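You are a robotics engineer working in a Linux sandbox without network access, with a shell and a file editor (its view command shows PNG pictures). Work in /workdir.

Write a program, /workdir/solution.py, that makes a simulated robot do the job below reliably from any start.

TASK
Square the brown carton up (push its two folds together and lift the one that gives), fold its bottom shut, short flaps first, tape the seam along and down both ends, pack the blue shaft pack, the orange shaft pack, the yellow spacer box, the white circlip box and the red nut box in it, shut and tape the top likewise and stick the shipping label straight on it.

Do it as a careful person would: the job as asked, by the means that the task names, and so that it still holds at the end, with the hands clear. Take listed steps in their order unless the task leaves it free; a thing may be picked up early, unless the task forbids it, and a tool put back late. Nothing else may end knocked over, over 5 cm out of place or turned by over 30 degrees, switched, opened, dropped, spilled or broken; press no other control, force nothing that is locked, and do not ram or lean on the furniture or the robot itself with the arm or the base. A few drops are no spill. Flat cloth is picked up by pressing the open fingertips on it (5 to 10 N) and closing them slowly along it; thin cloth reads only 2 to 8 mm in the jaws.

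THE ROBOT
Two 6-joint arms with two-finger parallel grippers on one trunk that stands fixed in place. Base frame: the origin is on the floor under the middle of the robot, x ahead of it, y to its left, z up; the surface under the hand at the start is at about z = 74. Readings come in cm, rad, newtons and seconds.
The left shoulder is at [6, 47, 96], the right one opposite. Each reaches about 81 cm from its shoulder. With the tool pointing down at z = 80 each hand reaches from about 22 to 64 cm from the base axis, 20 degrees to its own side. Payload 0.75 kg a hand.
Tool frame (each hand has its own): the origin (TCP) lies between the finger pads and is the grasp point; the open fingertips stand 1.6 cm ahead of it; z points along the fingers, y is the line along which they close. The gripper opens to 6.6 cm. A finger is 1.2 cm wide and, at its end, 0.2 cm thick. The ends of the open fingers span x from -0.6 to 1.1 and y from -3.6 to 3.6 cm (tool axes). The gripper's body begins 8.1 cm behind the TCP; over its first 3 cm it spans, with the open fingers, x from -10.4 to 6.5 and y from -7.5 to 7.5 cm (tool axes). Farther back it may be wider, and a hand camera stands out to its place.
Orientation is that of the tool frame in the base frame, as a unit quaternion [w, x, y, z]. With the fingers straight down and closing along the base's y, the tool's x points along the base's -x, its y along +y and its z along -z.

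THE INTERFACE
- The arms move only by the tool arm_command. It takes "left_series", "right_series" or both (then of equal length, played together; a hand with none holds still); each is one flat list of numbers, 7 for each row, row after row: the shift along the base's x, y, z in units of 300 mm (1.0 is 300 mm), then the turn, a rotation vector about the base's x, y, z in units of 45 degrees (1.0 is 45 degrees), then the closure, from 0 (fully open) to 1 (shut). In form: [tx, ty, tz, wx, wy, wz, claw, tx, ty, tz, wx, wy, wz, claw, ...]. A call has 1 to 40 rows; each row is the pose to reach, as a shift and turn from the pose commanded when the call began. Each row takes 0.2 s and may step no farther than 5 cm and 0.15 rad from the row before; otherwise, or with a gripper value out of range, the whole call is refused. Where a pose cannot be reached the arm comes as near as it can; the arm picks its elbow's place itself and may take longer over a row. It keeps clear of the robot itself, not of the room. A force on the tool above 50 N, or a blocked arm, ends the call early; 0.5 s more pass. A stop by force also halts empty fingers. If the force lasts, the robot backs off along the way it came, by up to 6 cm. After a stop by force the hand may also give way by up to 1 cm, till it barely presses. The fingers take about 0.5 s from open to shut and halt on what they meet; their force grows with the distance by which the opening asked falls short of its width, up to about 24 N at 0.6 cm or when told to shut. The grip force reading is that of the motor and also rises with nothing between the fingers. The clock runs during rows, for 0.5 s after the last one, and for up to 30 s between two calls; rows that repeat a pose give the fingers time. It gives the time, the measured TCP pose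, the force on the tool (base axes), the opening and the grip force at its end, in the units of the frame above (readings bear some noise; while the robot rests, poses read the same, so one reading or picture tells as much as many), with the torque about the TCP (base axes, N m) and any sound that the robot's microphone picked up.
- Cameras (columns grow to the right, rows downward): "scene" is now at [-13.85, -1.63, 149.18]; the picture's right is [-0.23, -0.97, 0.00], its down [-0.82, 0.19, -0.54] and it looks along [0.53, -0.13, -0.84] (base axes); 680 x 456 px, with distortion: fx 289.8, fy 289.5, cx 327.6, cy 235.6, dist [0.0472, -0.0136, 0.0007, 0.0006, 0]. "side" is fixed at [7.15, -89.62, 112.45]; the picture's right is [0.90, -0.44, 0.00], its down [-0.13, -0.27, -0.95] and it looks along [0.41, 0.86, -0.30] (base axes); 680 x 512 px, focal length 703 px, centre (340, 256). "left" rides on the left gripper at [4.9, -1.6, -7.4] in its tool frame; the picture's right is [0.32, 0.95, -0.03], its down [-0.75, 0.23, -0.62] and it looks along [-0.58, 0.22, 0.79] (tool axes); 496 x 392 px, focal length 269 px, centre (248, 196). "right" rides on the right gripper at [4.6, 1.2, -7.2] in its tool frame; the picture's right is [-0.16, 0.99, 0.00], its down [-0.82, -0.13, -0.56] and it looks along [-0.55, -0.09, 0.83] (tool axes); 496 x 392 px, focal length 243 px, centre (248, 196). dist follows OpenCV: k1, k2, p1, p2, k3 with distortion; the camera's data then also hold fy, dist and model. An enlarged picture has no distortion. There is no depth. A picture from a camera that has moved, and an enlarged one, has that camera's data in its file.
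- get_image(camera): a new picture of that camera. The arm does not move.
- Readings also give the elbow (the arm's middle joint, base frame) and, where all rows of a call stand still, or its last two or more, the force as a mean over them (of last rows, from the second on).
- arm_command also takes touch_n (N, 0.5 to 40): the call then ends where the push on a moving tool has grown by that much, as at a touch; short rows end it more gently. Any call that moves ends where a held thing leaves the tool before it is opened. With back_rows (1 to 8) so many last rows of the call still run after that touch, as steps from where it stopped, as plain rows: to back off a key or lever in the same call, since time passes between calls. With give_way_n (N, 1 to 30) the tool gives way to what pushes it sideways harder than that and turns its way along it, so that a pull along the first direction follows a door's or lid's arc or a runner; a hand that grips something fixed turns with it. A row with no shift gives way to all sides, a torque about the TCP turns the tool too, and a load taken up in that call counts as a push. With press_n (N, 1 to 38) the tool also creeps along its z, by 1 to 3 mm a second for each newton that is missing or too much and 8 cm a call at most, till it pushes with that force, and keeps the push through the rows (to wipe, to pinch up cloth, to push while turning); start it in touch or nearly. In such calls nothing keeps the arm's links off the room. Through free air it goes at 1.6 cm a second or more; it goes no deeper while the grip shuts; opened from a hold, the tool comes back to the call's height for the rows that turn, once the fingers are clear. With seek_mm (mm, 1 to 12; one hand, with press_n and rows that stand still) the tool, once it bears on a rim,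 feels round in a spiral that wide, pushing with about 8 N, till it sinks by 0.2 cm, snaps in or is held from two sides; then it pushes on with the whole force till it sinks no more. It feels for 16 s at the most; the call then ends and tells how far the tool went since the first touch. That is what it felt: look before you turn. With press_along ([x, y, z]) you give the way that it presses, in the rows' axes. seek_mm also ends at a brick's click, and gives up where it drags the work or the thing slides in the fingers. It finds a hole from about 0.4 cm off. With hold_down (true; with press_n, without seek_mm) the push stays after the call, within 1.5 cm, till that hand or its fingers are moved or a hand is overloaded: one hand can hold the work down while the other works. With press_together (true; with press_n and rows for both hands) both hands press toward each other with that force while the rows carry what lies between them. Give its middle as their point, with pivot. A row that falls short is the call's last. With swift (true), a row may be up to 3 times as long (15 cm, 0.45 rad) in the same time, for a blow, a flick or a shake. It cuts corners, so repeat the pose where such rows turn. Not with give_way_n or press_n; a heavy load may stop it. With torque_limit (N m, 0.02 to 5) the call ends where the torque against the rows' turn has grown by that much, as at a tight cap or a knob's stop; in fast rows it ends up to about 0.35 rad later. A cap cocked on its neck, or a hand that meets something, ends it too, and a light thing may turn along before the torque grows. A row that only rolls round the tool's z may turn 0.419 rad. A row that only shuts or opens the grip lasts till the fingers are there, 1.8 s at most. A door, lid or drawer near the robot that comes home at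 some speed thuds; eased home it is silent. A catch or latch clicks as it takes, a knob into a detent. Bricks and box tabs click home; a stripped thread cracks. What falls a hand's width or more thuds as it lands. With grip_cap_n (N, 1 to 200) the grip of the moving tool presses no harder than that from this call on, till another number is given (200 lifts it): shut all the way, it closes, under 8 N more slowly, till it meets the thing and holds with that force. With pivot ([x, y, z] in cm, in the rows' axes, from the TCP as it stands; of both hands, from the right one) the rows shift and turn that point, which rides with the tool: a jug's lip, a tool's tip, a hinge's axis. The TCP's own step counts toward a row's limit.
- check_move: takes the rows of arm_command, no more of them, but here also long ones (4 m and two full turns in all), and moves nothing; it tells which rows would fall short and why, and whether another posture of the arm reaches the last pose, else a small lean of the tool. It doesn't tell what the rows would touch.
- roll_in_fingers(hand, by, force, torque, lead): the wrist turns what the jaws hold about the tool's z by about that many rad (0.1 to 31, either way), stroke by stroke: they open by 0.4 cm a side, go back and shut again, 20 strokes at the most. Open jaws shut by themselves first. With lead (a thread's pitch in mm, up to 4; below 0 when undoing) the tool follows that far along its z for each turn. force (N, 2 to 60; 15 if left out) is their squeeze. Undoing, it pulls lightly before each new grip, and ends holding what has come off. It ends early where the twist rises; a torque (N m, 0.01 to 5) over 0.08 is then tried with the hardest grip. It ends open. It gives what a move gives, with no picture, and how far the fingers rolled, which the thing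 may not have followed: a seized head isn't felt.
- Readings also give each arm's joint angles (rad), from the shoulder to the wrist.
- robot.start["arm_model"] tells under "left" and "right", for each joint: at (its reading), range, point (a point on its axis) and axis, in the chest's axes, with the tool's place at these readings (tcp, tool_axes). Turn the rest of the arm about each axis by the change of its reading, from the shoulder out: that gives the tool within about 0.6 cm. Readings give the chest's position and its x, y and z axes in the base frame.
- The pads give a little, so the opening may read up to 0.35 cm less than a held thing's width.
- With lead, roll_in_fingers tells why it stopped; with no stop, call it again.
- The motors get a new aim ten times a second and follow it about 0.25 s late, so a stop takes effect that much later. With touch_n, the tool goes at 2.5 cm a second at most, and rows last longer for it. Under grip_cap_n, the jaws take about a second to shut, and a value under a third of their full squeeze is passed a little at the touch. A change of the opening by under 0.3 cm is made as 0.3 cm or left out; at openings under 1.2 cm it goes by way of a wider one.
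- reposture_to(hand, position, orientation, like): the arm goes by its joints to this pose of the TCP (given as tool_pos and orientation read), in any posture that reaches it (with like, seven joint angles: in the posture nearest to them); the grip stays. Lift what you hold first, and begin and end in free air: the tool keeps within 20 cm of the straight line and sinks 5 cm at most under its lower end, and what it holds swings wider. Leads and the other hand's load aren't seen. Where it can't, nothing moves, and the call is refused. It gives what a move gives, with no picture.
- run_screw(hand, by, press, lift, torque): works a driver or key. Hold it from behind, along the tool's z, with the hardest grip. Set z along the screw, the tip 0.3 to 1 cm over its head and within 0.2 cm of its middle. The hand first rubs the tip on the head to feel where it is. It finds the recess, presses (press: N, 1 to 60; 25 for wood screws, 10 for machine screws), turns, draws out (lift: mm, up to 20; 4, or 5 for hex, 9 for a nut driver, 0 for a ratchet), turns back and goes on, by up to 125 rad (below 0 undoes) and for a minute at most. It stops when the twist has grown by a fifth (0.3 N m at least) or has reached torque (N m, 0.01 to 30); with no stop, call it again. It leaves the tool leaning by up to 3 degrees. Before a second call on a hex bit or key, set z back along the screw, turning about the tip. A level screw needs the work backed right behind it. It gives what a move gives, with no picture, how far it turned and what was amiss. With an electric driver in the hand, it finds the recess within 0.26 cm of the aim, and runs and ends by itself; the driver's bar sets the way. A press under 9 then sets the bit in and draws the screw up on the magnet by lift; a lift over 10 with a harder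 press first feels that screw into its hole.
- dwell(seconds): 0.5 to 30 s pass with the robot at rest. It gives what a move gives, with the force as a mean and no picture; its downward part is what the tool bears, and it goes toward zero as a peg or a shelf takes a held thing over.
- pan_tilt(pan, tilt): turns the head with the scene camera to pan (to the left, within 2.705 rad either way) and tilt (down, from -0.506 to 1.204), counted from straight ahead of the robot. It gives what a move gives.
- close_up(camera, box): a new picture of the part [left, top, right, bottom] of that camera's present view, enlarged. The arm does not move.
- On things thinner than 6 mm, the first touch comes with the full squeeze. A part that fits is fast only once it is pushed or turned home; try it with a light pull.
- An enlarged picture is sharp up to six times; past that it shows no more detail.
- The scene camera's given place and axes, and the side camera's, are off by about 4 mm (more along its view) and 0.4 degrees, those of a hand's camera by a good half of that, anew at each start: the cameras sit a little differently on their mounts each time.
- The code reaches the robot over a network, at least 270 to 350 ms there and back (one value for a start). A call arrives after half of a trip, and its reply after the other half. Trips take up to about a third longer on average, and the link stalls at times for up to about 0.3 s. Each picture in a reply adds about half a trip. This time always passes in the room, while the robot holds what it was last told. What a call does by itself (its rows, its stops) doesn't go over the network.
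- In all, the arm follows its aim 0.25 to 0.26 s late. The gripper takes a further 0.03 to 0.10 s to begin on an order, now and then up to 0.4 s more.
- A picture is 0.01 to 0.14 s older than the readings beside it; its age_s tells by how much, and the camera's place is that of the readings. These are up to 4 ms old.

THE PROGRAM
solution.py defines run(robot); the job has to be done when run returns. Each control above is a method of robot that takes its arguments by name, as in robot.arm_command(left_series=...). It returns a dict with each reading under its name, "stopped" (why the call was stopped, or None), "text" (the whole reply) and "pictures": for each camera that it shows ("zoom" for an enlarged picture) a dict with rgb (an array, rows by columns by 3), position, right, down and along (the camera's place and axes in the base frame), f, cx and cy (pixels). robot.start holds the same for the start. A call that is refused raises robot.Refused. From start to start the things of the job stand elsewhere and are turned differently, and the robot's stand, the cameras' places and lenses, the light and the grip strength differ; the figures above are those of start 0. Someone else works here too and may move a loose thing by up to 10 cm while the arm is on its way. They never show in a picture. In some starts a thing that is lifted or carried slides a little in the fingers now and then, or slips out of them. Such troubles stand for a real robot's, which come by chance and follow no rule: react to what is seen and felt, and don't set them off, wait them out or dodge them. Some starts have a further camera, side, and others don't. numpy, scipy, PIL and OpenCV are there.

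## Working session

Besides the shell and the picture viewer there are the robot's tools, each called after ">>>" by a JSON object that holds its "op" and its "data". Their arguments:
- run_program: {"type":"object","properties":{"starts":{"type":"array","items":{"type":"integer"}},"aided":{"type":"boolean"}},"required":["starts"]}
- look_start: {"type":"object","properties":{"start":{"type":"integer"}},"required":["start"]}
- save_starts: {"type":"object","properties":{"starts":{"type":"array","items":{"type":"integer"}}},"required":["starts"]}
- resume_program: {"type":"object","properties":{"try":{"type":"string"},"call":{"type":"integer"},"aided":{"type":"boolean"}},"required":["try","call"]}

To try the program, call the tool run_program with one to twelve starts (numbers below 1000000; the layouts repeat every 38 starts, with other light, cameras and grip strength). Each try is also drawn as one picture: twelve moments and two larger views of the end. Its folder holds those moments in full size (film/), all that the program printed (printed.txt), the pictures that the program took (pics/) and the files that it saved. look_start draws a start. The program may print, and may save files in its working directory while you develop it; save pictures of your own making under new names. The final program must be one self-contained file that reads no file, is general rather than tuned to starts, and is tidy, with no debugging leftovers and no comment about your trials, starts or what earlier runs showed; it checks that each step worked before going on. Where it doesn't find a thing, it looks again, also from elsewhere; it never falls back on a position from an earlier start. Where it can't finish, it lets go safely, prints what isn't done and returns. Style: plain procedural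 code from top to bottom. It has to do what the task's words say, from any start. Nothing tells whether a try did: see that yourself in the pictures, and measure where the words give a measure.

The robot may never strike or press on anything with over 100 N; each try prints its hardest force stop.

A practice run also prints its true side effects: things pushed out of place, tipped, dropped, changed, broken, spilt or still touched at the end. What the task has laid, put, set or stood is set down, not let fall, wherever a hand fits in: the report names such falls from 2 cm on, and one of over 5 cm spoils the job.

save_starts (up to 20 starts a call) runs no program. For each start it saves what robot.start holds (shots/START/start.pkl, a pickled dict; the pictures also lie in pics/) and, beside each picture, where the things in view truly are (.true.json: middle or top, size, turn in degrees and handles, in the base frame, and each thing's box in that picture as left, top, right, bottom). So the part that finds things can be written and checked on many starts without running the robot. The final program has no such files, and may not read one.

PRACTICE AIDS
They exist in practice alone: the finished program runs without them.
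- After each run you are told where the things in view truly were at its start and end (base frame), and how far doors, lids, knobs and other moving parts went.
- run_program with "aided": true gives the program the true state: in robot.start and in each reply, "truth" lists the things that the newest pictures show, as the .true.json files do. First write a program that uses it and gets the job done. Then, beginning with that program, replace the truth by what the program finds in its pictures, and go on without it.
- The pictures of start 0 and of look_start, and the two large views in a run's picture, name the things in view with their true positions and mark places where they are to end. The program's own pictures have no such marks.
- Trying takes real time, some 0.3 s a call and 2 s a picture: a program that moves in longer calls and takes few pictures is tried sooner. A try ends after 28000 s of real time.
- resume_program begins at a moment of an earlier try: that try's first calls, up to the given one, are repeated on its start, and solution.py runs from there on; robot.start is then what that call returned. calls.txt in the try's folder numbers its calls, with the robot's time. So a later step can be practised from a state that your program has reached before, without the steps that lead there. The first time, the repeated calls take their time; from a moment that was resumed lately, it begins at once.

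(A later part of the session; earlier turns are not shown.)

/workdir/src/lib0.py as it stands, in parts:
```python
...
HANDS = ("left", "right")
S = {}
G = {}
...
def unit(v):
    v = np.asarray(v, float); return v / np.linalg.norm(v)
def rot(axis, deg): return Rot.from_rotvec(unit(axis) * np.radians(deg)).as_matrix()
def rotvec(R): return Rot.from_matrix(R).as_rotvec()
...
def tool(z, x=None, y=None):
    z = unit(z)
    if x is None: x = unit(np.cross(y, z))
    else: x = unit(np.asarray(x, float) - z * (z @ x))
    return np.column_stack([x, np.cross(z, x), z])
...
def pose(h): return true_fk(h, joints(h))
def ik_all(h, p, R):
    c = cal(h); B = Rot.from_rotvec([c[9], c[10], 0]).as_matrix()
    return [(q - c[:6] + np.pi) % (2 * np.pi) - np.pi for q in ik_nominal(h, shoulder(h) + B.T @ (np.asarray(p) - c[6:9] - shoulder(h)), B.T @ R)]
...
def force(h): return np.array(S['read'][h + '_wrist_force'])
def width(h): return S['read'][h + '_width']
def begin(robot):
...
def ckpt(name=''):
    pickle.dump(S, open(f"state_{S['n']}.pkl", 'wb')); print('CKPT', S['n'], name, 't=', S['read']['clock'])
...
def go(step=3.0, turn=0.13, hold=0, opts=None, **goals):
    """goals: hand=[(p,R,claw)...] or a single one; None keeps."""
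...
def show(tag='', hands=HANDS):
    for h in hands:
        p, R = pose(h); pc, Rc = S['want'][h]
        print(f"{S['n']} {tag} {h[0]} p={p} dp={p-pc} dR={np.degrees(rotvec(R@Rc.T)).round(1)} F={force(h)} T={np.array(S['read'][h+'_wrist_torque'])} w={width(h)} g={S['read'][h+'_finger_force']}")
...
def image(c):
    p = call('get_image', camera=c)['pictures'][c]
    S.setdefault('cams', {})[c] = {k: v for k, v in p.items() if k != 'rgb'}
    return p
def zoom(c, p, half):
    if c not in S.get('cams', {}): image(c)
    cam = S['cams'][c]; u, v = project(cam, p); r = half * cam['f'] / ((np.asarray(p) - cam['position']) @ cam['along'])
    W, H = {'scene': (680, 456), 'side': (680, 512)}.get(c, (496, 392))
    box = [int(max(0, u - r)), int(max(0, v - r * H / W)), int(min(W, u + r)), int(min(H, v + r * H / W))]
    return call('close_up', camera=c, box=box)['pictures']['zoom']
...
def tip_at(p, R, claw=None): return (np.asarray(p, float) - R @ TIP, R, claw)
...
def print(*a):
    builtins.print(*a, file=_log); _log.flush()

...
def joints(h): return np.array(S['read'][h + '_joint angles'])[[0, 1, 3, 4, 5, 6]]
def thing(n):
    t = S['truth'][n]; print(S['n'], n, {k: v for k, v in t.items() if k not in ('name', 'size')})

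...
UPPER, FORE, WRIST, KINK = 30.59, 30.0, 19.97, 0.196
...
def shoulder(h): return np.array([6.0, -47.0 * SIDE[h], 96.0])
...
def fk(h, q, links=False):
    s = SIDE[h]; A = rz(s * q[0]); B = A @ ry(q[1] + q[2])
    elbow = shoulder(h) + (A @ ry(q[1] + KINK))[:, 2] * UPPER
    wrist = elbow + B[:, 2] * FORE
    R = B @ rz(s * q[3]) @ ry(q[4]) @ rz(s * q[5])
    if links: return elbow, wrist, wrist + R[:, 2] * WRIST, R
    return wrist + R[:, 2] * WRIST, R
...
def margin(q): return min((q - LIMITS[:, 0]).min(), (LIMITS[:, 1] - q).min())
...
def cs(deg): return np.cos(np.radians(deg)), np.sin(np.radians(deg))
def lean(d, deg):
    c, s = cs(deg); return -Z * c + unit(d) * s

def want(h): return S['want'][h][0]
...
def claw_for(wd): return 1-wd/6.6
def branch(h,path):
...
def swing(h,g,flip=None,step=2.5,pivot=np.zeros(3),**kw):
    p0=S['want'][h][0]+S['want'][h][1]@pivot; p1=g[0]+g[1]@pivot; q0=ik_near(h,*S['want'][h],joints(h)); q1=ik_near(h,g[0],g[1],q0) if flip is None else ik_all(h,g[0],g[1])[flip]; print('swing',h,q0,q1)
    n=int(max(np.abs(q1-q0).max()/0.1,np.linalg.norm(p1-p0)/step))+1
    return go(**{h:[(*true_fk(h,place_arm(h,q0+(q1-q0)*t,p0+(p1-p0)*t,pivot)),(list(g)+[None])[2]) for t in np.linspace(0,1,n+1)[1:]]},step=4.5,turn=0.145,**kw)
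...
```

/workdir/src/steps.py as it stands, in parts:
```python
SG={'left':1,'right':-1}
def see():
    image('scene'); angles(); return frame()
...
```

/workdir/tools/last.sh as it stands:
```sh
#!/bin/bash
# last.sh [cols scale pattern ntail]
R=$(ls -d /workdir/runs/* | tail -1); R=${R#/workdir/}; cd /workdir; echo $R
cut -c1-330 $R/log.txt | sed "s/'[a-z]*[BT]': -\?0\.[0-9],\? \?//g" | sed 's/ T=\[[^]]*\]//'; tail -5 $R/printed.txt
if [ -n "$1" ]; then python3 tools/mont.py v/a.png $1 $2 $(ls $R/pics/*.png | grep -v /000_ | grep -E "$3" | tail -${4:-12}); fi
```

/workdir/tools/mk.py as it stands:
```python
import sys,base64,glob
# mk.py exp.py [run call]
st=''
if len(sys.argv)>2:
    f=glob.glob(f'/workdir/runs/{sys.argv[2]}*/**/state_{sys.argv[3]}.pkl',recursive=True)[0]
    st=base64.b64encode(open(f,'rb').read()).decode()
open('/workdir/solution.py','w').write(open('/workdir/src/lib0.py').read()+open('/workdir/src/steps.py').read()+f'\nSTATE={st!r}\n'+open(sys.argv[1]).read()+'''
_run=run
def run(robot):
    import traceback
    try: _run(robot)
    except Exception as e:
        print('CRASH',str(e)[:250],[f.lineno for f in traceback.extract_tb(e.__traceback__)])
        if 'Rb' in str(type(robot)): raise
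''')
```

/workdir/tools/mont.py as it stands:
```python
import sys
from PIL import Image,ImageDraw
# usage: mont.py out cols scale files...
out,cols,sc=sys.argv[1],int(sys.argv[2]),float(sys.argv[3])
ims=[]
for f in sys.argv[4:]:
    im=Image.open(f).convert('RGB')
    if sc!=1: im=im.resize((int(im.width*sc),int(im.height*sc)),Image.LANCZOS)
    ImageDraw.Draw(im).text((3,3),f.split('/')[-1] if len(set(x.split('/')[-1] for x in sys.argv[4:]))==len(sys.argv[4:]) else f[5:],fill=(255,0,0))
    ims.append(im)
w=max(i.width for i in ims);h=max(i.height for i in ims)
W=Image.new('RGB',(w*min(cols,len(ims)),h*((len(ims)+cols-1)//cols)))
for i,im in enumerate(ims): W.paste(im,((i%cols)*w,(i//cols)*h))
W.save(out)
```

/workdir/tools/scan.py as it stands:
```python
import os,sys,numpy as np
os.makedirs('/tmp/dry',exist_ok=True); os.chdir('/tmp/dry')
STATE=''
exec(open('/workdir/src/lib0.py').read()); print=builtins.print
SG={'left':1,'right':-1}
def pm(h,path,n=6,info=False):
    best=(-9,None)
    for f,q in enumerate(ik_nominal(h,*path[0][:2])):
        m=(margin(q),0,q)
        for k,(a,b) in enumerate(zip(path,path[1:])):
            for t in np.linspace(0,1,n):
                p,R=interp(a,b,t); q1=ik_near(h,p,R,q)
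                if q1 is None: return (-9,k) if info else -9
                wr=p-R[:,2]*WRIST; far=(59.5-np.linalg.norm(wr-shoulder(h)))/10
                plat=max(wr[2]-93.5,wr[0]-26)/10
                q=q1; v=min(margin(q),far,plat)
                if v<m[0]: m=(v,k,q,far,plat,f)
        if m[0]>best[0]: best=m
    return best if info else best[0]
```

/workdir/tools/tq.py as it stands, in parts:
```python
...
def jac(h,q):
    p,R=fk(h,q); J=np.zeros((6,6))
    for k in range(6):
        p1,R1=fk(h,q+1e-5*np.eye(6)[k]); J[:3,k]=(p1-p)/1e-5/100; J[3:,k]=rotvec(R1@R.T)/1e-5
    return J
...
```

```bash
cd /workdir && cat >> src/steps.py <<'E'
def yaw_of(u): return np.degrees(np.arctan2(u[0],-u[1]))
def reach_ok(h,p,R,far=58.8):
    return np.linalg.norm(p-R[:,2]*WRIST-shoulder(h))<far and max([margin(q) for q in ik_all(h,p,R)]+[-1])>0.15
def shift(M1,yaw):
    M,u,w=see(); y0=yaw_of(u); M1=np.array([M1[0],M1[1],M[2]])
    def hold(h,M,yaw,up,claw):
        u=rot(Z,yaw)@-Y; w=np.cross(Z,u); return tip_at(M-SG[h]*13.7*u+(9.5+up)*Z,tool(lean(w,10),x=-w),claw)
    def both(l,**kw): go(**{h:[hold(h,*x) for x in l] for h in HANDS},**kw)
    for h in HANDS: P=[hold(h,M,y0,7,0.1),hold(h,M,y0,0,0.1),hold(h,M1,yaw,0,1)]; swing(h,P[0],branch(h,P))
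    both([(M,y0,0,0.1)],step=2); both([(M,y0,0,1)],hold=3)
    both([(M+(M1-M)*t,y0+(yaw-y0)*t,0.8,1) for t in np.linspace(0,1,7)]+[(M1,yaw,0,1)],step=1.5,turn=0.08); show(); see()
    both([(M1,yaw,0,0.3)],hold=2); both([(M1,yaw,7,0.3)])
def splay(deg=42):
    M,u,w=see()
    def both(f,l,**kw): go(**{h:[f(h,*x) for x in l] for h in HANDS},**kw)
    def short(h,ang,up=0):
        o=-SG[h]*u; c,s=cs(ang); return tip_at(M+13.2*o+(4.7+up)*Z+6*(c*Z+s*o),tool(lean(w,10),x=-w),1)
    both(short,[(-25,5),(-25,)]); both(short,[(a,) for a in (0,15,30,deg)],step=1,hold=1); see(); both(short,[(0,),(-15,5)]); M,u,w=see()
    def long(h,ang,up=0):
        o=SG[h]*w; c,s=cs(ang); return tip_at(M+7.6*o+(5.1+up)*Z+6*(c*Z+s*o),tool(lean(SG[h]*u+0.3*w,38),x=-SG[h]*u),1)
    for h in HANDS: P=[long(h,-20,6),long(h,deg)]; swing(h,P[0],branch(h,P))
    both(long,[(-20,)]); both(long,[(a,) for a in (0,15,30,deg)],step=1,hold=1); see(); image('side'); both(long,[(0,),(0,6)])
    go(**{h:(want(h)-SG[h]*u*22+6*Z,) for h in HANDS}); see()
def pack(name,uu,ww,floor):
    M,u,w=see(); t=S['truth'][name]; C=np.array(t['centre']); a0=rot(Z,t['yaw'])@X; L,W,H=t['size']; opts=[]
    for h in HANDS:
        d=unit((C-shoulder(h))*[1,1,0])
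        for a in (a0,-a0):
            b=np.cross(Z,a); b=b*np.sign(b@d)
            for ga in (0,10,20,30):
                for be in range(0,31,5):
                    R=rot(np.cross(-Z,b),be)@tool(lean(a,ga),x=-a)
                    g=tip_at(C+(H/2-1.6)*Z+0.7*cs(be)[1]*b,R)
                    if reach_ok(h,*g[:2]): opts.append((1.5*be+ga-5*a@d+np.linalg.norm(C-shoulder(h))/10,h,ga,be,a,b,g))
    _,h,ga,be,a,b,(p,R,_)=min(opts,key=lambda o:o[0]); print(name,h,ga,be); i=SG[h]*u
    gp=max(min(ga,15),0) if L>15 else (20 if uu*SG[h]>0 else -10 if uu*SG[h]<0 else 5)
    tl=np.degrees(np.arcsin(ww/9.7))
    while True:
        Rp=rot(np.cross(-Z,w),tl)@tool(lean(i,gp),x=-i); pp=tip_at(M+uu*u+ww*w+(floor+H-1.6+0.3)*Z,Rp)[0]
        if reach_ok(h,pp,Rp): break
        gp+=2
    Ru=tool(lean(i,max(gp,ga,20)),x=-i); pu=tip_at(M+uu*u+(13.1+H+1)*Z,Ru)[0]; print('place lean',gp)
    op=claw_for(min(W+2.4,6.6)); back=-unit((C-shoulder(h))*[1,1,0]); hi=p+5*back+(pu[2]-p[2])*Z
    P=[(hi,R,op),(p-4*R[:,2],R),(p,R),(hi,R),(pu,Ru),(pp,Rp)]; swing(h,P[0],branch(h,P))
    go(**{h:P[1:3]},step=2,hold=1); image(h); go(**{h:(None,None,1)},hold=5,opts=dict(grip_cap_n=14)); show('grip',[h]); image(h); thing(name)
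    go(**{h:[(p+4*Z,),(hi,)]},step=2); image(h); show('up',[h]); thing(name); go(**{h:(pu,Ru)},step=2); image('side'); image(h); thing(name)
    go(**{h:[(pp+5*Z-ww*w*0.3,Rp),(pp,Rp)]},step=1.2,hold=1); show('down',[h]); image(h); thing(name); image('side'); see()
    go(**{h:(None,None,claw_for(W+1))},hold=2); go(**{h:[(pp+5*Z-ww*w*0.3,Rp),(pu,Ru),(pu-20*i,Ru)]},step=2); image('scene'); thing(name); ckpt(name)
E
cat > exp/e45.py <<'E'
def run(robot):
    begin(robot); G["dryframe"]=(np.array([41.1,-15.2,79.1]),rot(Z,25)@-Y,rot(Z,25)@X)
    shift((36,-2),0); G["dryframe"]=(np.array([36,-2,79.1]),-Y,X); ckpt()
    splay(); ckpt()
    pack('blue shaft pack',0,-2.1,-4.5); pack('orange shaft pack',0,2.1,-4.5)
    pack('yellow spacer box',8,0,-1.7); pack('white circlip box',0,0,-1.7); pack('red nut box',-8,0,-1.7)
    M,u,w=see(); zoom('scene',M,22)
E
python3 tools/mk.py exp/e45.py 054 199 && python3 tools/dry.py 20 | tail -5; grep -v '!' /tmp/dry/log.txt | grep -E 'lean|CRASH|pack (left|right)|box (left|right)'
```

```text
CRASH attempt to get argmax of an empty sequence [388, 379, 335, 247, 1341, 54, 46]Traceback (most recent call last):
  File "/workdir/tools/dry.py", line 21, in <module>
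    m.run(Rb()); print('dry ok')
    ~~~~~^^^^^^
  File "/workdir/solution.py", line 388, in run
    try: _run(robot)
         ~~~~^^^^^^^
  File "/workdir/solution.py", line 379, in run
    shift((36,-2),0); G["dryframe"]=(np.array([36,-2,79.1]),-Y,X); ckpt()
    ~~~~~^^^^^^^^^^^
  File "/workdir/solution.py", line 335, in shift
    for h in HANDS: P=[hold(h,M,y0,7,0.1),hold(h,M,y0,0,0.1),hold(h,M1,yaw,0,1)]; swing(h,P[0],branch(h,P))
                                                                                               ~~~~~~^^^^^
  File "/workdir/solution.py", line 247, in branch
    return int(np.argmax(sc))
               ~~~~~~~~~^^^^
    return _wrapfunc(a, 'argmax', axis=axis, out=out, **kwds)
    return _wrapit(obj, method, *args, **kwds)
    result = getattr(arr, method)(*args, **kwds)
ValueError: attempt to get argmax of an empty sequence
```

```bash
cd /workdir && sed -i 's/(9.5+up)\*Z,tool(lean(w,10),x=-w),claw)/(9.5+up)*Z-0.9*SG[h]*u,tool(lean(SG[h]*u,12+up),x=-w),claw)/; s/6\*(c\*Z+s\*o),tool(lean(w,10),x=-w),1)/6*(c*Z+s*o),tool(lean(-o,10),x=-w),1)/' src/steps.py && python3 tools/mk.py exp/e45.py 054 199 && python3 tools/dry.py 20 2>&1| tail -1; grep -v '!' /tmp/dry/log.txt | grep -E 'lean|CRASH|pack (left|right)|box (left|right)'
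```

```text
ValueError: min() iterable argument is empty
blue shaft pack right 0 15
place lean 0
CRASH min() iterable argument is empty [388, 381, 361]
```

```bash
cd /workdir && sed -i 's/+\[-1\])>0.15/+[-1])>0.05/' src/steps.py && python3 tools/mk.py exp/e45.py 054 199 && python3 tools/dry.py 20 2>&1| tail -1; grep -v '!' /tmp/dry/log.txt | grep -E 'lean|CRASH|pack (left|right)|box (left|right)'
```

```text
RuntimeError: far left [38.24 38.67 98.29] [36.   -9.69 98.29]
blue shaft pack right 0 15
place lean 0
orange shaft pack left 20 30
place lean 15
yellow spacer box left 0 0
place lean 20
CRASH far left [38.24 38.67 98.29] [36.   -9.69 98.29] [388, 382, 370, 244]
```

```bash
cd /workdir && python3 - <<'E'
s=open('src/steps.py').read()
s=s.replace("    Ru=tool(lean(i,max(gp,ga,20)),x=-i); pu=tip_at(M+uu*u+(13.1+H+1)*Z,Ru)[0]; print('place lean',gp)\n","""    for gu in range(max(gp,10),60,3):
        Ru=tool(lean(i,gu),x=-i); pu=tip_at(M+uu*0.5*u+(13.1+H+1)*Z,Ru)[0]
        if reach_ok(h,pu,Ru): break
    print('place lean',gp,gu)
""")
s=s.replace("hi=p+5*back+(pu[2]-p[2])*Z\n","hi=p+(pu[2]-p[2])*Z\n    while not reach_ok(h,hi,R): hi=hi+back\n")
open('src/steps.py','w').write(s)
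E
python3 tools/mk.py exp/e45.py 054 199 && python3 tools/dry.py 20 2>&1| tail -1; grep -v '!' /tmp/dry/log.txt | grep -E 'lean|CRASH|pack (left|right)|box (left|right)'
```

```text
dry ok
blue shaft pack right 0 15
place lean 0 10
orange shaft pack left 20 30
place lean 15 15
yellow spacer box left 0 0
place lean 20 20
white circlip box left 0 0
place lean 5 10
red nut box left 0 0
place lean -10 10
```

>>> {"op": "resume_program", "data": {"try": "054_start20", "call": 199, "aided": true}}

```text
start 20: the program ran to its end; ended at 438 s after 31 calls; force stops 1, the hardest at 50 N; side effects: ct shafts blue is still touched; picture: runs/055_start20/film.png
truly, at the start (base frame, cm): brown carton middle [44.3, -0.7, 74.1], turned -92.0 degrees; blue shaft pack middle [64.3, -24.6, 75.1], turned -84.0 degrees; brown carton inside top [39.8, -0.5, 82.2], turned -92.0 degrees; orange shaft pack middle [63.7, 7.4, 75.1], turned -90.0 degrees; yellow spacer box middle [42.9, 37.6, 75.4], turned 138.0 degrees; white circlip box middle [30.3, 18.5, 75.4], turned 103.0 degrees; red nut box middle [43.8, 28.4, 75.4], turned 12.0 degrees; shipping label middle [54.1, 31.2, 81.2], turned -89.0 degrees; brown carton left bottom flap middle [35.8, 5.2, 74.7], turned to 0.0 degrees (shut 90.0, open 0.0); label feeder middle [56.7, 31.2, 77.4], turned -89.0 degrees; brown carton left wall middle [44.5, 4.8, 74.7], turned to 2.0 degrees (shut 90.0, open 0.0); brown carton front bottom flap middle [35.2, -0.3, 74.1], turned to 0.0 degrees (shut 90.0, open 0.0); brown carton back bottom flap middle [34.6, -16.3, 75.0], turned to 0.0 degrees (shut 90.0, open 0.0); brown carton left top flap middle [53.2, 4.5, 74.7], turned to 0.0 degrees (shut 90.0,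 open 0.0); brown carton back wall middle [43.7, -16.6, 75.0], turned to 178.0 degrees (shut 90.0, open 0.0); brown carton front top flap middle [53.4, -1.0, 74.1], turned to 0.0 degrees (shut 90.0, open 0.0)
truly, at the end (base frame, cm): brown carton middle [44.6, -2.9, 79.1], turned -93.0 degrees; blue shaft pack middle [63.0, -25.1, 75.1], turned -85.0 degrees; orange shaft pack middle [63.7, 7.4, 75.1], turned -90.0 degrees; yellow spacer box middle [42.9, 37.6, 75.4], turned 138.0 degrees; white circlip box middle [29.9, 20.1, 75.4], turned 108.0 degrees; red nut box middle [43.8, 28.4, 75.4], turned 12.0 degrees; shipping label middle [54.1, 31.2, 81.2], turned -89.0 degrees; brown carton left top flap middle [37.3, 12.4, 87.7], turned to -15.2 degrees (shut 90.0, open 0.0); red tape gun middle [49.9, -44.8, 76.6], turned 3.0 degrees; leaflet middle [82.2, -9.3, 86.9], turned -89.0 degrees; brown carton left wall middle [37.2, 11.3, 79.1], turned to 90.2 degrees (shut 90.0, open 0.0); brown carton right wall middle [35.6, -16.0, 79.1], turned to 90.2 degrees (shut 90.0, open 0.0); brown carton front top flap middle [45.2, -2.9, 88.2], turned to -8.9 degrees (shut 90.0, open 0.0); brown carton right bottom flap middle [35.8, -12.0, 74.4], turned to 89.8 degrees (shut 90.0, open 0.0); brown carton right top flap middle [35.5, -17.1, 87.7], turned to -15.5 degrees (shut 90.0, open 0.0); brown carton front bottom flap middle [40.5, -2.6, 74.1], turned to 90.1 degrees (shut 90.0, open 0.0)
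truly, parts that move: brown carton left bottom flap turns from 90 (shut) to 0 (open) degrees: 0 at the start, 0 to 90 on the way, 89.8 at the end; brown carton left wall turns from 90 (shut) to 0 (open) degrees: 2 at the start, 2 to 90.2 on the way, 90.2 at the end; brown carton front bottom flap turns from 90 (shut) to 0 (open) degrees: 0 at the start, 0 to 90.2 on the way, 90.1 at the end; brown carton back bottom flap turns from 90 (shut) to 0 (open) degrees: 0 at the start, 0 to 90.3 on the way, 90.1 at the end; brown carton left top flap turns from 90 (shut) to 0 (open) degrees: 0 at the start, -35 to 0 on the way, -15.2 at the end; brown carton back wall turns from 90 (shut) to 0 (open) degrees: 178 at the start, 89.8 to 178 on the way, 89.8 at the end; brown carton front top flap turns from 90 (shut) to 0 (open) degrees: 0 at the start, -23 to 1.6 on the way, -8.9 at the end; brown carton back top flap turns from 90 (shut) to 0 (open) degrees: 0.4 at the start, -30.1 to 0.6 on the way, -13 at the end
```

```bash
cd /workdir && tools/last.sh 4 0.6 side 12 | grep -v '^swing' | sed "s/'[a-z]*wall': [0-9.]*,\? \?//g; s/'[a-z]*B': [0-9.]*,\? \?//g; s/, 'box'.*//"
```

```text
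runs/055_start20
200  carton [48.6, -11.7, 79.1] -65.0 90  {'frontT': 1.1, }
205  l p=[36.11 12.95 90.  ] dp=[-0.14  0.02 -0.17] dR=[-0.1  0.1  0.2] F=[ 1.5 -3.3  3.7] w=0.23 g=29.8
205  r p=[ 35.94 -16.88  89.97] dp=[-0.31  0.05 -0.2 ] dR=[-0.3  0.3 -0. ] F=[-1.4  0.9  2.1] w=0.25 g=29.6
206  carton [44.1, -2.0, 79.1] -90.0 90  {'frontT': 1.1, 'leftT': -11.2, 'rightT': -10.8, }
CKPT 208  t= 395.1
209  carton [44.1, -2.0, 79.1] -90.0 90  {'frontT': 1.1, 'leftT': -1.0, 'rightT': -1.0, }
212  carton [44.0, -2.0, 79.1] -90.0 90  {'frontT': 1.1, 'leftT': -35.0, 'rightT': -35.5, }
214  carton [44.1, -2.0, 79.1] -90.0 90  {'frontT': 1.1, 'leftT': -15.2, 'rightT': -15.5, }
  ! 216 ['stopped in row 14 (right hand): the arm was blocked (hand on the other arm); the commanded pose is now the measured one']
219  carton [44.4, -3.0, 79.1] -94.0 90  {'backT': -30.0, 'frontT': -23.0, 'leftT': -15.2, 'rightT': -15.5}
223  carton [44.6, -2.9, 79.1] -93.0 90  {'backT': -13.0, 'frontT': -8.9, 'leftT': -15.2, 'rightT': -15.5, }
CKPT 223  t= 422.4
224  carton [44.6, -2.9, 79.1] -93.0 90  {'backT': -13.0, 'frontT': -8.9, 'leftT': -15.2, 'rightT': -15.5, }
blue shaft pack right 0 15
place lean 0 10
228 grip r p=[ 64.53 -24.24  77.22] dp=[0.49 0.13 0.77] dR=[ 1.  -0.2 -0.1] F=[-12.6  -5.3   4.3] w=3.21 g=11.4
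229 blue shaft pack {'centre': [65.0, -24.5, 75.1], 'yaw': -84.0, 'tilt': 0, 'foot_top_z': [73.7, 76.5], 'n': 229}
  ! 230 ['stopped in row 5 (right hand): the force on the tool passed its limit at 50 N (the readings are from after the stop); the commanded pose is now the measured one']
CRASH stopped in row 5 (right hand): the force on the tool passed its limit at 50 N (the readings are from after the stop); the commanded pose is now the measured one [392, 385, 376, 129, 109]
```

```bash
cd /workdir && ls runs/055*/pics | tail -5; ls runs/055*/film; tail -4 runs/055*/calls.txt | cut -c1-900; grep swing runs/055*/log.txt; tail -3 runs/055*/joints.txt | python3 -c "
import sys,json,numpy as np
np.set_printoptions(precision=3,suppress=True)
for l in sys.stdin:
    j=json.loads(l); print(j[0],np.array(j[2]),np.array(j[3]),j[4])"; python3 tools/mont.py v/a.png 3 0.8 $(ls runs/055*/pics/*.png | tail -2) $(ls runs/055*/film/* | tail -4)
```

```text
274_scene.png
277_right.json
277_right.png
279_right.json
279_right.png
00_302s.png
01_319s.png
02_338s.png
03_372s.png
04_373s.png
05_391s.png
06_396s.png
07_401s.png
08_403s.png
09_423s.png
10_423s.png
11_438s.png
227 431.4 s get_image
228 434.9 s arm_command
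229 435.4 s get_image
230 437.4 s arm_command
swing left [ 1.05  0.15  2.03  0.46 -0.23 -0.74] [0.99 0.5  1.18 0.12 1.11 1.42]
swing right [-0.01  0.59  1.31  1.    1.8  -2.06] [ 0.27  0.38  1.38  0.34  1.44 -0.21]
swing left [0.81 0.33 1.46 0.21 1.21 0.77] [ 0.83  0.46  1.35  0.47  0.73 -1.02]
swing right [0.77 0.25 1.58 0.14 1.19 0.74] [ 1.01  0.17  1.81  0.34  0.55 -0.86]
swing right [ 0.51 -0.47  2.24  0.57  0.93 -1.36] [ 0.4   0.73  0.77 -0.07  1.4  -1.27]
226 [ 0.389  1.054  0.84  -0.089  0.975 -1.23 ] [ 0.387  1.051  0.836 -0.063  0.997 -1.243] [-16.7, -6.5, 3.2, -0.14, 0.22, -0.03]
228 [ 0.389  1.054  0.84  -0.089  0.975 -1.23 ] [ 0.387  1.058  0.822 -0.065  1.    -1.243] [-12.6, -5.3, 4.3, 0.01, -0.12, 0.05]
230 [ 0.387  1.051  0.815 -0.048  1.115 -1.254] [ 0.386  1.052  0.815 -0.047  1.115 -1.257] [-7.1, -2.7, -1.6, -0.15, 0.21, -0.01]
```

View /workdir/v/a.png

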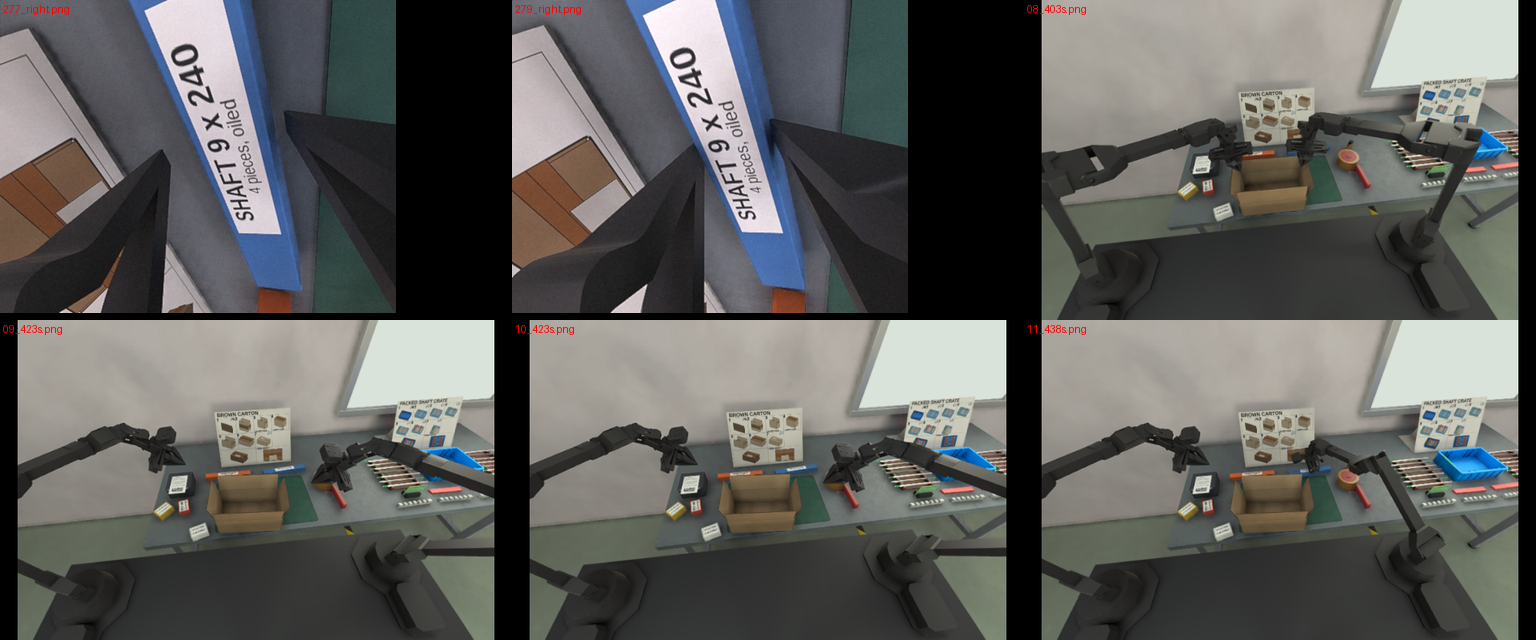

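```bash
cd /workdir && cat tools/tq.py | head -30; cat > exp/e46.py <<'E'
def tq(h):
    q=joints(h); p,R=fk(h,q); J=np.array([np.r_[(fk(h,q+1e-5*e)[0]-p)/1e-3,rotvec(fk(h,q+1e-5*e)[1]@R.T)/1e-5] for e in np.eye(6)])
    return J@np.r_[force(h),S['read'][h+'_wrist_torque']]
def run(robot):
    begin(robot); h='right'; name='blue shaft pack'
    t=S['truth'][name]; C=np.array(t['centre']); a=-rot(Z,t['yaw'])@X; b=np.cross(a,Z)
    R=rot(np.cross(-Z,b),15)@tool(lean(a,0),x=-a); p=tip_at(C-0.2*Z+0.18*b,R)[0]; back=-unit((C-shoulder(h))*[1,1,0]); hi=p+20*Z
    while not reach_ok(h,hi,R): hi=hi+back
    def rep(t): print(t,'q',joints(h),'dp',pose(h)[0]-want(h),'F',force(h),'tau',tq(h),width(h))
    swing(h,(hi,R,0),0)
    for st in (2,1):
        go(right=(p+4*Z,R),step=st); rep('down')
        try: go(right=(hi,R),step=st); rep('up')
        except RuntimeError as e: rep('stop')
    go(right=[(p+4*Z,R),(p-0.5*Z,R)],step=1); rep('down'); go(right=(None,None,1),hold=5,opts=dict(grip_cap_n=14)); rep('grip')
    for g in [p+2*Z,p+4*Z]+[p+4*Z+(hi-p-4*Z)*t for t in (0.2,0.4,0.7,1)]:
        go(right=(g,R),step=0.7); rep('lift'); image('scene'); thing(name)
    image('right'); image('side')
E
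python3 tools/mk.py exp/e46.py 055 223 && python3 tools/dry.py 20 2>&1| tail -1
```

```text
import sys
args=sys.argv[1:]
exec(open('/workdir/tools/scan.py').read())
import glob
def jac(h,q):
    p,R=fk(h,q); J=np.zeros((6,6))
    for k in range(6):
        p1,R1=fk(h,q+1e-5*np.eye(6)[k]); J[:3,k]=(p1-p)/1e-5/100; J[3:,k]=rotvec(R1@R.T)/1e-5
    return J
if __name__=='__main__':
  for a in args:
    for l in open(glob.glob(f'/workdir/runs/{a}*/joints.txt')[0]):
        n,h,qc,q,W,st,way=json.loads(l); q=np.array(q); e=(np.array(qc)-q)*1000
        print(n,h[0],'e',e.round(0),'tau',(-jac(h,q).T@W).round(2),'way',np.array(way).round(0))
dry ok
```

>>> {"op": "resume_program", "data": {"try": "055_start20", "call": 223, "aided": true}}

```text
start 20: the program ran to its end; ended at 458 s after 12 calls; force stops 1, the hardest at 50 N; side effects: ct shafts blue is still touched; picture: runs/056_start20/film.png
truly, at the start (base frame, cm): brown carton middle [44.3, -0.7, 74.1], turned -92.0 degrees; blue shaft pack middle [64.3, -24.6, 75.1], turned -84.0 degrees; brown carton inside top [39.8, -0.5, 82.2], turned -92.0 degrees; orange shaft pack middle [63.7, 7.4, 75.1], turned -90.0 degrees; yellow spacer box middle [42.9, 37.6, 75.4], turned 138.0 degrees; white circlip box middle [30.3, 18.5, 75.4], turned 103.0 degrees; red nut box middle [43.8, 28.4, 75.4], turned 12.0 degrees; shipping label middle [54.1, 31.2, 81.2], turned -89.0 degrees; brown carton left bottom flap middle [35.8, 5.2, 74.7], turned to 0.0 degrees (shut 90.0, open 0.0); label feeder middle [56.7, 31.2, 77.4], turned -89.0 degrees; brown carton left wall middle [44.5, 4.8, 74.7], turned to 2.0 degrees (shut 90.0, open 0.0); brown carton front bottom flap middle [35.2, -0.3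, 74.1], turned to 0.0 degrees (shut 90.0, open 0.0); brown carton back bottom flap middle [34.6, -16.3, 75.0], turned to 0.0 degrees (shut 90.0, open 0.0); brown carton left top flap middle [53.2, 4.5, 74.7], turned to 0.0 degrees (shut 90.0, open 0.0); brown carton back wall middle [43.7, -16.6, 75.0], turned to 178.0 degrees (shut 90.0, open 0.0); brown carton front top flap middle [53.4, -1.0, 74.1], turned to 0.0 degrees (shut 90.0, open 0.0)
truly, at the end (base frame, cm): brown carton middle [44.6, -2.9, 79.1], turned -93.0 degrees; blue shaft pack middle [62.7, -25.0, 75.3], turned -84.0 degrees; brown carton inside top [36.4, -2.4, 74.7], turned -93.0 degrees; orange shaft pack middle [63.7, 7.4, 75.1], turned -90.0 degrees; yellow spacer box middle [42.9, 37.6, 75.4], turned 138.0 degrees; white circlip box middle [29.9, 20.1, 75.4], turned 108.0 degrees; red nut box middle [43.8, 28.4, 75.4], turned 12.0 degrees; shipping label middle [54.1, 31.2, 81.2], turned -89.0 degrees; brown carton left top flap middle [37.3, 12.4, 87.7], turned to -15.2 degrees (shut 90.0, open 0.0); red tape gun middle [49.9, -44.8, 76.6], turned 3.0 degrees; leaflet middle [82.2, -9.3, 86.9], turned -89.0 degrees; brown carton left wall middle [37.2, 11.3, 79.1], turned to 90.2 degrees (shut 90.0, open 0.0); brown carton right wall middle [35.6, -16.0, 79.1], turned to 90.2 degrees (shut 90.0, open 0.0); brown carton front top flap middle [45.2, -2.9, 88.2], turned to -8.9 degrees (shut 90.0, open 0.0); brown carton right bottom flap middle [35.8, -12.0, 74.4], turned to 89.8 degrees (shut 90.0, open 0.0); brown carton right top flap middle [35.5, -17.1, 87.7], turned to -15.5 degrees (shut 90.0, open 0.0)
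truly, parts that move: brown carton left bottom flap turns from 90 (shut) to 0 (open) degrees: 0 at the start, 0 to 89.9 on the way, 89.8 at the end; brown carton left wall turns from 90 (shut) to 0 (open) degrees: 2 at the start, 2 to 90.2 on the way, 90.2 at the end; brown carton front bottom flap turns from 90 (shut) to 0 (open) degrees: 0 at the start, 0 to 90.1 on the way, 90.1 at the end; brown carton back bottom flap turns from 90 (shut) to 0 (open) degrees: 0 at the start, 0 to 90.1 on the way, 90.1 at the end; brown carton left top flap turns from 90 (shut) to 0 (open) degrees: 0 at the start, -35 to 0 on the way, -15.2 at the end; brown carton back wall turns from 90 (shut) to 0 (open) degrees: 178 at the start, 89.8 to 178 on the way, 89.8 at the end; brown carton front top flap turns from 90 (shut) to 0 (open) degrees: 0 at the start, -23 to 1.1 on the way, -8.9 at the end; brown carton right top flap turns from 90 (shut) to 0 (open) degrees: -0 at the start, -35.5 to -0 on the way, -15.5 at the end
```

```bash
cd /workdir && sed -i "s#; tail -5 \$R/printed.txt# | grep -v '^swing' | sed \"s/'[a-z]*wall': \\\\(89\\\\|90\\\\)[0-9.]*,\\\\? \\\\?//g; s/'[a-z]*B': \\\\(89\\\\|90\\\\)[0-9.]*,\\\\? \\\\?//g; s/, 'box'.*//\"; tail -5 \$R/printed.txt#" tools/last.sh; tools/last.sh 2 0.9 'side|right' 2
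```

```text
runs/056_start20
down q [ 0.39  0.99  0.82 -0.06  1.08 -1.25] dp [0.17 0.03 0.75] F [-16.3  -7.3   1.8] tau [-0.58  1.8   4.37 -0.11  3.64 -0.01] 6.57
up q [ 0.39  0.81  0.62 -0.05  1.45 -1.27] dp [0.33 0.18 0.64] F [-2.3 -0.9 -6.6] tau [-0.02  3.74  2.43  0.04  0.57  0.03] 6.57
down q [ 0.39  0.99  0.81 -0.06  1.08 -1.25] dp [0.27 0.1  0.79] F [-17.6  -7.5   2. ] tau [-0.36  1.86  4.61  0.04  3.86 -0.01] 6.57
up q [ 0.39  0.81  0.62 -0.05  1.46 -1.27] dp [0.41 0.07 0.86] F [-3.5 -1.2 -5.7] tau [0.06 3.15 2.28 0.04 0.74 0.03] 6.57
down q [ 0.39  1.06  0.83 -0.06  1.   -1.24] dp [0.15 0.   0.69] F [-1.6 -0.4  3. ] tau [ 0.12 -1.29 -0.26  0.02  0.44 -0.  ] 6.57
grip q [ 0.39  1.06  0.84 -0.06  0.99 -1.24] dp [ 0.02 -0.08  0.36] F [-8.5 -2.2  2.4] tau [ 0.64  0.4   1.92  0.16  1.74 -0.03] 3.33
lift q [ 0.39  1.05  0.84 -0.06  1.05 -1.25] dp [-0.77 -0.36 -1.71] F [  2.2   1.  -13.6] tau [ 0.09  7.65  3.47  0.17 -0.18  0.01] 3.13
232 blue shaft pack {'centre': [63.5, -24.9, 75.2], 'yaw': -84.0, 'tilt': 4, 'foot_top_z': [73.7, 76.7], 'n': 232}
lift q [ 0.39  1.05  0.81 -0.06  1.09 -1.26] dp [-0.78 -0.36 -3.01] F [ 10.7   5.5 -16.7] tau [ 0.78  7.79  1.79  0.38 -1.97  0.02] 3.13
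234 blue shaft pack {'centre': [63.6, -24.8, 75.9], 'yaw': -84.0, 'tilt': 3, 'foot_top_z': [74.4, 77.5], 'n': 234}
  ! 235 ['stopped in row 4 (right hand): the force on the tool passed its limit at 50 N (the readings are from after the stop); the commanded pose is now the measured one']
CRASH stopped in row 4 (right hand): the force on the tool passed its limit at 50 N (the readings are from after the stop); the commanded pose is now the measured one [403, 397, 129, 109]Traceback (most recent call last):
  File "/workdir/tools/mont.py", line 11, in <module>
    w=max(i.width for i in ims);h=max(i.height for i in ims)
ValueError: max() iterable argument is empty
```

```bash
cd /workdir && python3 - <<'E'
s=open('exp/e46.py').read()
s=s[:s.index("    for st in (2,1)")]+"""    go(right=[(p+4*Z,R),(p-0.9*Z,R)],step=2); rep('down'); go(right=(None,None,1),hold=5,opts=dict(grip_cap_n=20)); rep('grip'); ckpt()
    for d in (2,4,6,8,11):
        go(right=(p+d*back-0.5*Z,R),step=1); rep(f'drag{d}')
        go(right=(p+d*back+4*Z,R),step=1,hold=3); rep('lift'); image('scene'); thing(name)
    go(right=(p+11*back+15*Z,R),step=1.5,hold=3); rep('high'); image('scene'); thing(name); image('right'); image('side')
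    go(right=(p+11*back+10*Z,R),step=1.5,hold=3); rep('lower'); image('scene'); thing(name)
"""
open('exp/e47.py','w').write(s)
E
python3 tools/mk.py exp/e47.py 055 223 && python3 tools/dry.py 20 2>&1| tail -1
```

```text
dry ok
```

>>> {"op": "resume_program", "data": {"try": "055_start20", "call": 223, "aided": true}}

```text
start 20: the program ran to its end; ended at 467 s after 24 calls; force stops 0; side effects: ct shafts blue is still touched; picture: runs/057_start20/film.png
truly, at the start (base frame, cm): brown carton middle [44.3, -0.7, 74.1], turned -92.0 degrees; blue shaft pack middle [64.3, -24.6, 75.1], turned -84.0 degrees; brown carton inside top [39.8, -0.5, 82.2], turned -92.0 degrees; orange shaft pack middle [63.7, 7.4, 75.1], turned -90.0 degrees; yellow spacer box middle [42.9, 37.6, 75.4], turned 138.0 degrees; white circlip box middle [30.3, 18.5, 75.4], turned 103.0 degrees; red nut box middle [43.8, 28.4, 75.4], turned 12.0 degrees; shipping label middle [54.1, 31.2, 81.2], turned -89.0 degrees; brown carton left bottom flap middle [35.8, 5.2, 74.7], turned to 0.0 degrees (shut 90.0, open 0.0); label feeder middle [56.7, 31.2, 77.4], turned -89.0 degrees; brown carton left wall middle [44.5, 4.8, 74.7], turned to 2.0 degrees (shut 90.0, open 0.0); brown carton front bottom flap middle [35.2, -0.3, 74.1], turned to 0.0 degrees (shut 90.0, open 0.0); brown carton back bottom flap middle [34.6, -16.3, 75.0], turned to 0.0 degrees (shut 90.0, open 0.0); brown carton left top flap middle [53.2, 4.5, 74.7], turned to 0.0 degrees (shut 90.0, open 0.0); brown carton back wall middle [43.7, -16.6, 75.0], turned to 178.0 degrees (shut 90.0, open 0.0); brown carton front top flap middle [53.4, -1.0, 74.1], turned to 0.0 degrees (shut 90.0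, open 0.0)
truly, at the end (base frame, cm): brown carton middle [44.6, -2.9, 79.1], turned -93.0 degrees; blue shaft pack middle [54.0, -28.1, 85.7], turned -84.0 degrees; orange shaft pack middle [63.7, 7.4, 75.1], turned -90.0 degrees; yellow spacer box middle [42.9, 37.6, 75.4], turned 138.0 degrees; white circlip box middle [29.9, 20.1, 75.4], turned 108.0 degrees; red nut box middle [43.8, 28.4, 75.4], turned 12.0 degrees; shipping label middle [54.1, 31.2, 81.2], turned -89.0 degrees; brown carton left top flap middle [37.3, 12.4, 87.7], turned to -15.2 degrees (shut 90.0, open 0.0); brown carton right top flap middle [35.5, -17.1, 87.7], turned to -15.5 degrees (shut 90.0, open 0.0); red tape gun middle [48.1, -47.0, 76.6], turned 4.0 degrees; brown carton right wall middle [35.6, -16.0, 79.1], turned to 90.2 degrees (shut 90.0, open 0.0); brown carton front top flap middle [45.2, -2.9, 88.2], turned to -8.9 degrees (shut 90.0, open 0.0); brown carton right bottom flap middle [35.8, -12.0, 74.4], turned to 89.8 degrees (shut 90.0, open 0.0); brown carton left wall middle [37.2, 11.3, 79.1], turned to 90.2 degrees (shut 90.0, open 0.0); brown carton front bottom flap middle [40.5, -2.6, 74.1], turned to 90.1 degrees (shut 90.0, open 0.0); label feeder middle [56.7, 31.2, 77.4], turned -89.0 degrees
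truly, parts that move: brown carton left bottom flap turns from 90 (shut) to 0 (open) degrees: 0 at the start, 0 to 89.8 on the way, 89.8 at the end; brown carton left wall turns from 90 (shut) to 0 (open) degrees: 2 at the start, 2 to 90.2 on the way, 90.2 at the end; brown carton front bottom flap turns from 90 (shut) to 0 (open) degrees: 0 at the start, 0 to 90.1 on the way, 90.1 at the end; brown carton back bottom flap turns from 90 (shut) to 0 (open) degrees: 0 at the start, 0 to 0 on the way, 0 at the end; brown carton left top flap turns from 90 (shut) to 0 (open) degrees: 0 at the start, -15.2 to 0 on the way, -15.2 at the end; brown carton back wall turns from 90 (shut) to 0 (open) degrees: 178 at the start, 178 to 178 on the way, 178 at the end; brown carton front top flap turns from 90 (shut) to 0 (open) degrees: 0 at the start, -8.9 to 0 on the way, -8.9 at the end; brown carton right top flap turns from 90 (shut) to 0 (open) degrees: -15.5 at the start, -15.5 to -15.5 on the way, -15.5 at the end
```

```bash
cd /workdir && tools/last.sh 2 0.9 'side|right' 2
```

```text
runs/057_start20
down q [ 0.39  1.07  0.84 -0.06  0.99 -1.24] dp [ 0.03 -0.08  0.6 ] F [-9.1 -3.9  3.5] tau [-0.22  0.06  1.99 -0.1   2.02 -0.03] 6.57
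grip q [ 0.39  1.07  0.83 -0.06  0.99 -1.24] dp [ 0.16 -0.02  0.48] F [-10.7  -4.1   2.5] tau [ 0.08  0.68  2.46 -0.03  2.04 -0.07] 3.3
CKPT 226  t= 433.8
drag2 q [ 0.39  0.98  1.01 -0.07  0.9  -1.23] dp [ 0.19 -0.02  0.3 ] F [19.4  8.6 -7.5] tau [ 0.48  0.51 -4.11  0.14 -3.56  0.13] 3.19
lift q [ 0.39  0.92  0.99 -0.06  1.   -1.25] dp [-0.1  -0.07 -0.5 ] F [ -2.   -0.4 -10.6] tau [ 0.25  6.47  3.82  0.13  0.61 -0.03] 3.11
229 blue shaft pack {'centre': [62.4, -25.3, 78.8], 'yaw': -88.0, 'tilt': 9, 'foot_top_z': [76.2, 81.4], 'n': 229}
drag4 q [ 0.39  0.9   1.17 -0.07  0.82 -1.23] dp [ 0.29 -0.04  0.71] F [10.5  3.7  7.8] tau [-0.31 -6.28 -5.74 -0.04 -2.08  0.12] 3.09
lift q [ 0.39  0.84  1.16 -0.06  0.92 -1.24] dp [-0.18 -0.1  -0.5 ] F [ -1.6  -1.4 -11.3] tau [-0.34  6.67  4.01 -0.07  0.67 -0.08] 3.08
232 blue shaft pack {'centre': [60.5, -26.0, 78.8], 'yaw': -85.0, 'tilt': 7, 'foot_top_z': [77.2, 80.4], 'n': 232}
drag6 q [ 0.39  0.83  1.3  -0.08  0.76 -1.22] dp [0.13 0.04 0.71] F [7.4 3.2 8.4] tau [ 0.12 -5.76 -4.84 -0.12 -1.42  0.01] 3.09
lift q [ 0.39  0.77  1.28 -0.06  0.87 -1.23] dp [-0.09  0.02 -0.16] F [ -1.9  -2.1 -11.7] tau [-0.71  6.77  4.28 -0.04  0.82  0.02] 3.09
235 blue shaft pack {'centre': [58.7, -26.6, 79.1], 'yaw': -85.0, 'tilt': 7, 'foot_top_z': [77.5, 80.7], 'n': 235}
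drag8 q [ 0.39  0.77  1.42 -0.09  0.7  -1.21] dp [ 0.06 -0.01  0.7 ] F [4.5 1.5 3.3] tau [-0.13 -2.31 -2.31 -0.06 -0.67 -0.  ] 3.09
lift q [ 0.39  0.7   1.41 -0.07  0.8  -1.23] dp [-0.16  0.1  -0.09] F [ -1.3  -0.3 -11. ] tau [ 0.15  5.92  3.54  0.08  0.49 -0.03] 3.08
238 blue shaft pack {'centre': [56.8, -27.2, 79.2], 'yaw': -84.0, 'tilt': 8, 'foot_top_z': [77.6, 80.9], 'n': 238}
drag11 q [ 0.4   0.69  1.58 -0.1   0.62 -1.19] dp [0.12 0.19 0.64] F [6.  2.2 8.8] tau [-0.14 -5.21 -4.34 -0.15 -1.07  0.02] 3.08
lift q [ 0.4   0.61  1.57 -0.07  0.72 -1.22] dp [-0.16  0.28  0.05] F [ -1.2  -0.7 -11.3] tau [-0.11  5.78  3.57  0.12  0.55  0.03] 3.08
241 blue shaft pack {'centre': [54.0, -28.1, 79.3], 'yaw': -84.0, 'tilt': 8, 'foot_top_z': [77.7, 81.0], 'n': 241}
high q [ 0.4   0.45  1.45 -0.06  1.01 -1.24] dp [0.06 0.25 0.04] F [  0.1  -1.2 -10.9] tau [-0.55  5.42  3.5  -0.11  0.37 -0.03] 3.08
243 blue shaft pack {'centre': [54.1, -28.1, 90.3], 'yaw': -85.0, 'tilt': 8, 'foot_top_z': [88.7, 91.9], 'n': 243}
lower q [ 0.4   0.5   1.53 -0.07  0.87 -1.23] dp [-0.12  0.32  0.39] F [ 2.6  1.4 -0.4] tau [ 0.18  0.22 -0.55  0.07 -0.27 -0.01] 3.08
247 blue shaft pack {'centre': [54.0, -28.1, 85.7], 'yaw': -84.0, 'tilt': 8, 'foot_top_z': [84.1, 87.4], 'n': 247}
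```

```bash
cd /workdir && python3 - <<'E'
import sys; sys.argv=['x']
exec(open('/workdir/tools/tq.py').read().split("if __name__")[0])
rows=[]
for f in sorted(glob.glob('/workdir/runs/0[3-5]*/joints.txt')):
    for l in open(f):
        n,h,qc,q,W,st,way=json.loads(l); q=np.array(q); t=jac(h,q).T@W; rows.append((t[1],f[14:17],n,h[0],q[1:3],((np.array(qc)-q)*1000).round(0),t,np.array(W[:3])))
rows.sort(key=lambda r:r[0])
for r in rows[:6]+rows[-14:]: print(*r[1:])
E
```

```text
047 137 l [0.73 1.1 ] [  8.  78.  28. -26.   0.  -1.] [ -1.56 -20.54 -12.71   2.77  -1.8   -0.07] [ 1.5  2.5 31.3]
047 112 l [0.57 1.39] [-0. 73. 30. 11. 13. 17.] [  0.35 -18.53 -12.73  -1.2   -3.51  -0.18] [ 0.  -1.9 29.1]
047 136 l [0.73 1.1 ] [  8.  73.  28. -21.   5.  -1.] [ -1.96 -18.39 -11.98   2.47  -2.23  -0.09] [ 3.5  0.1 27.9]
048 133 l [0.75 1.06] [  1.  71.  18. -40.  13.   8.] [  0.49 -17.69 -11.04   2.97  -1.35  -0.1 ] [-0.7 -0.4 26.7]
047 135 l [0.73 1.09] [  8.  62.  24. -20.   9.  -1.] [ -1.5  -16.9  -11.93   2.49  -2.66  -0.11] [ 5.5 -4.4 25.6]
047 111 l [0.57 1.39] [-0. 64. 26. 14.  9. 10.] [ -0.19 -16.73 -11.63  -1.13  -3.17  -0.13] [ 1.  -2.  26.4]
044 102 r [0.09 2.26] [-11. -44. -20.  42.  -5. -23.] [ 0.33  4.8   3.79 -0.14  1.24 -0.1 ] [  0.    0.8 -11.9]
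042 136 r [-0.14  2.62] [  5. -32. -22.  -8.   5.  58.] [-1.76  4.93  6.12  1.76 -1.63 -0.79] [ -0.7  -5.6 -14.7]
047 119 r [0.08 1.78] [ 14. -47. -23.  13.  16.  56.] [-2.43  4.95  2.76 -2.15 -1.72 -0.65] [  3.9  -3.8 -11.5]
044 118 r [0.11 1.77] [  8. -52. -15.  18.   4.  33.] [-1.38  4.96  3.58 -1.88 -0.99 -0.28] [  0.9  -2.  -11.5]
042 144 r [-0.1   2.58] [  9. -38. -24.  -1.   2.  61.] [-2.04  5.14  6.27  1.91 -1.55 -0.92] [ -0.4  -6.2 -14.7]
052 171 l [0.46 1.66] [-20. -49. -29. -10.   7.  -8.] [ 3.1   5.29  7.81  1.33 -2.25  0.07] [-11.5  13.6  -7.7]
057 242 r [0.45 1.45] [  8. -54.  14. -22. -28.  11.] [-0.55  5.42  3.5  -0.11  0.37 -0.03] [  0.1  -1.2 -10.9]
057 240 r [0.61 1.57] [  7. -47.   1. -37. -22.  37.] [-0.11  5.78  3.57  0.12  0.55  0.03] [ -1.2  -0.7 -11.3]
057 237 r [0.7  1.41] [  8. -51.   3. -33. -26.  29.] [ 0.15  5.92  3.54  0.08  0.49 -0.03] [ -1.3  -0.3 -11. ]
057 228 r [0.92 0.99] [  6. -68.  19. -24. -34.  14.] [ 0.25  6.47  3.82  0.13  0.61 -0.03] [ -2.   -0.4 -10.6]
057 231 r [0.84 1.16] [  7. -60.   3. -25. -22.  18.] [-0.34  6.67  4.01 -0.07  0.67 -0.08] [ -1.6  -1.4 -11.3]
057 234 r [0.77 1.28] [  8. -57.  11. -29. -32.  21.] [-0.71  6.77  4.28 -0.04  0.82  0.02] [ -1.9  -2.1 -11.7]
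056 231 r [1.05 0.84] [  4. -76.  10. -24. -26.  12.] [ 0.09  7.65  3.47  0.17 -0.18  0.01] [  2.2   1.  -13.6]
056 233 r [1.05 0.81] [   4. -107.   14.  -21.  -26.   18.] [ 0.78  7.79  1.79  0.38 -1.97  0.02] [ 10.7   5.5 -16.7]
```

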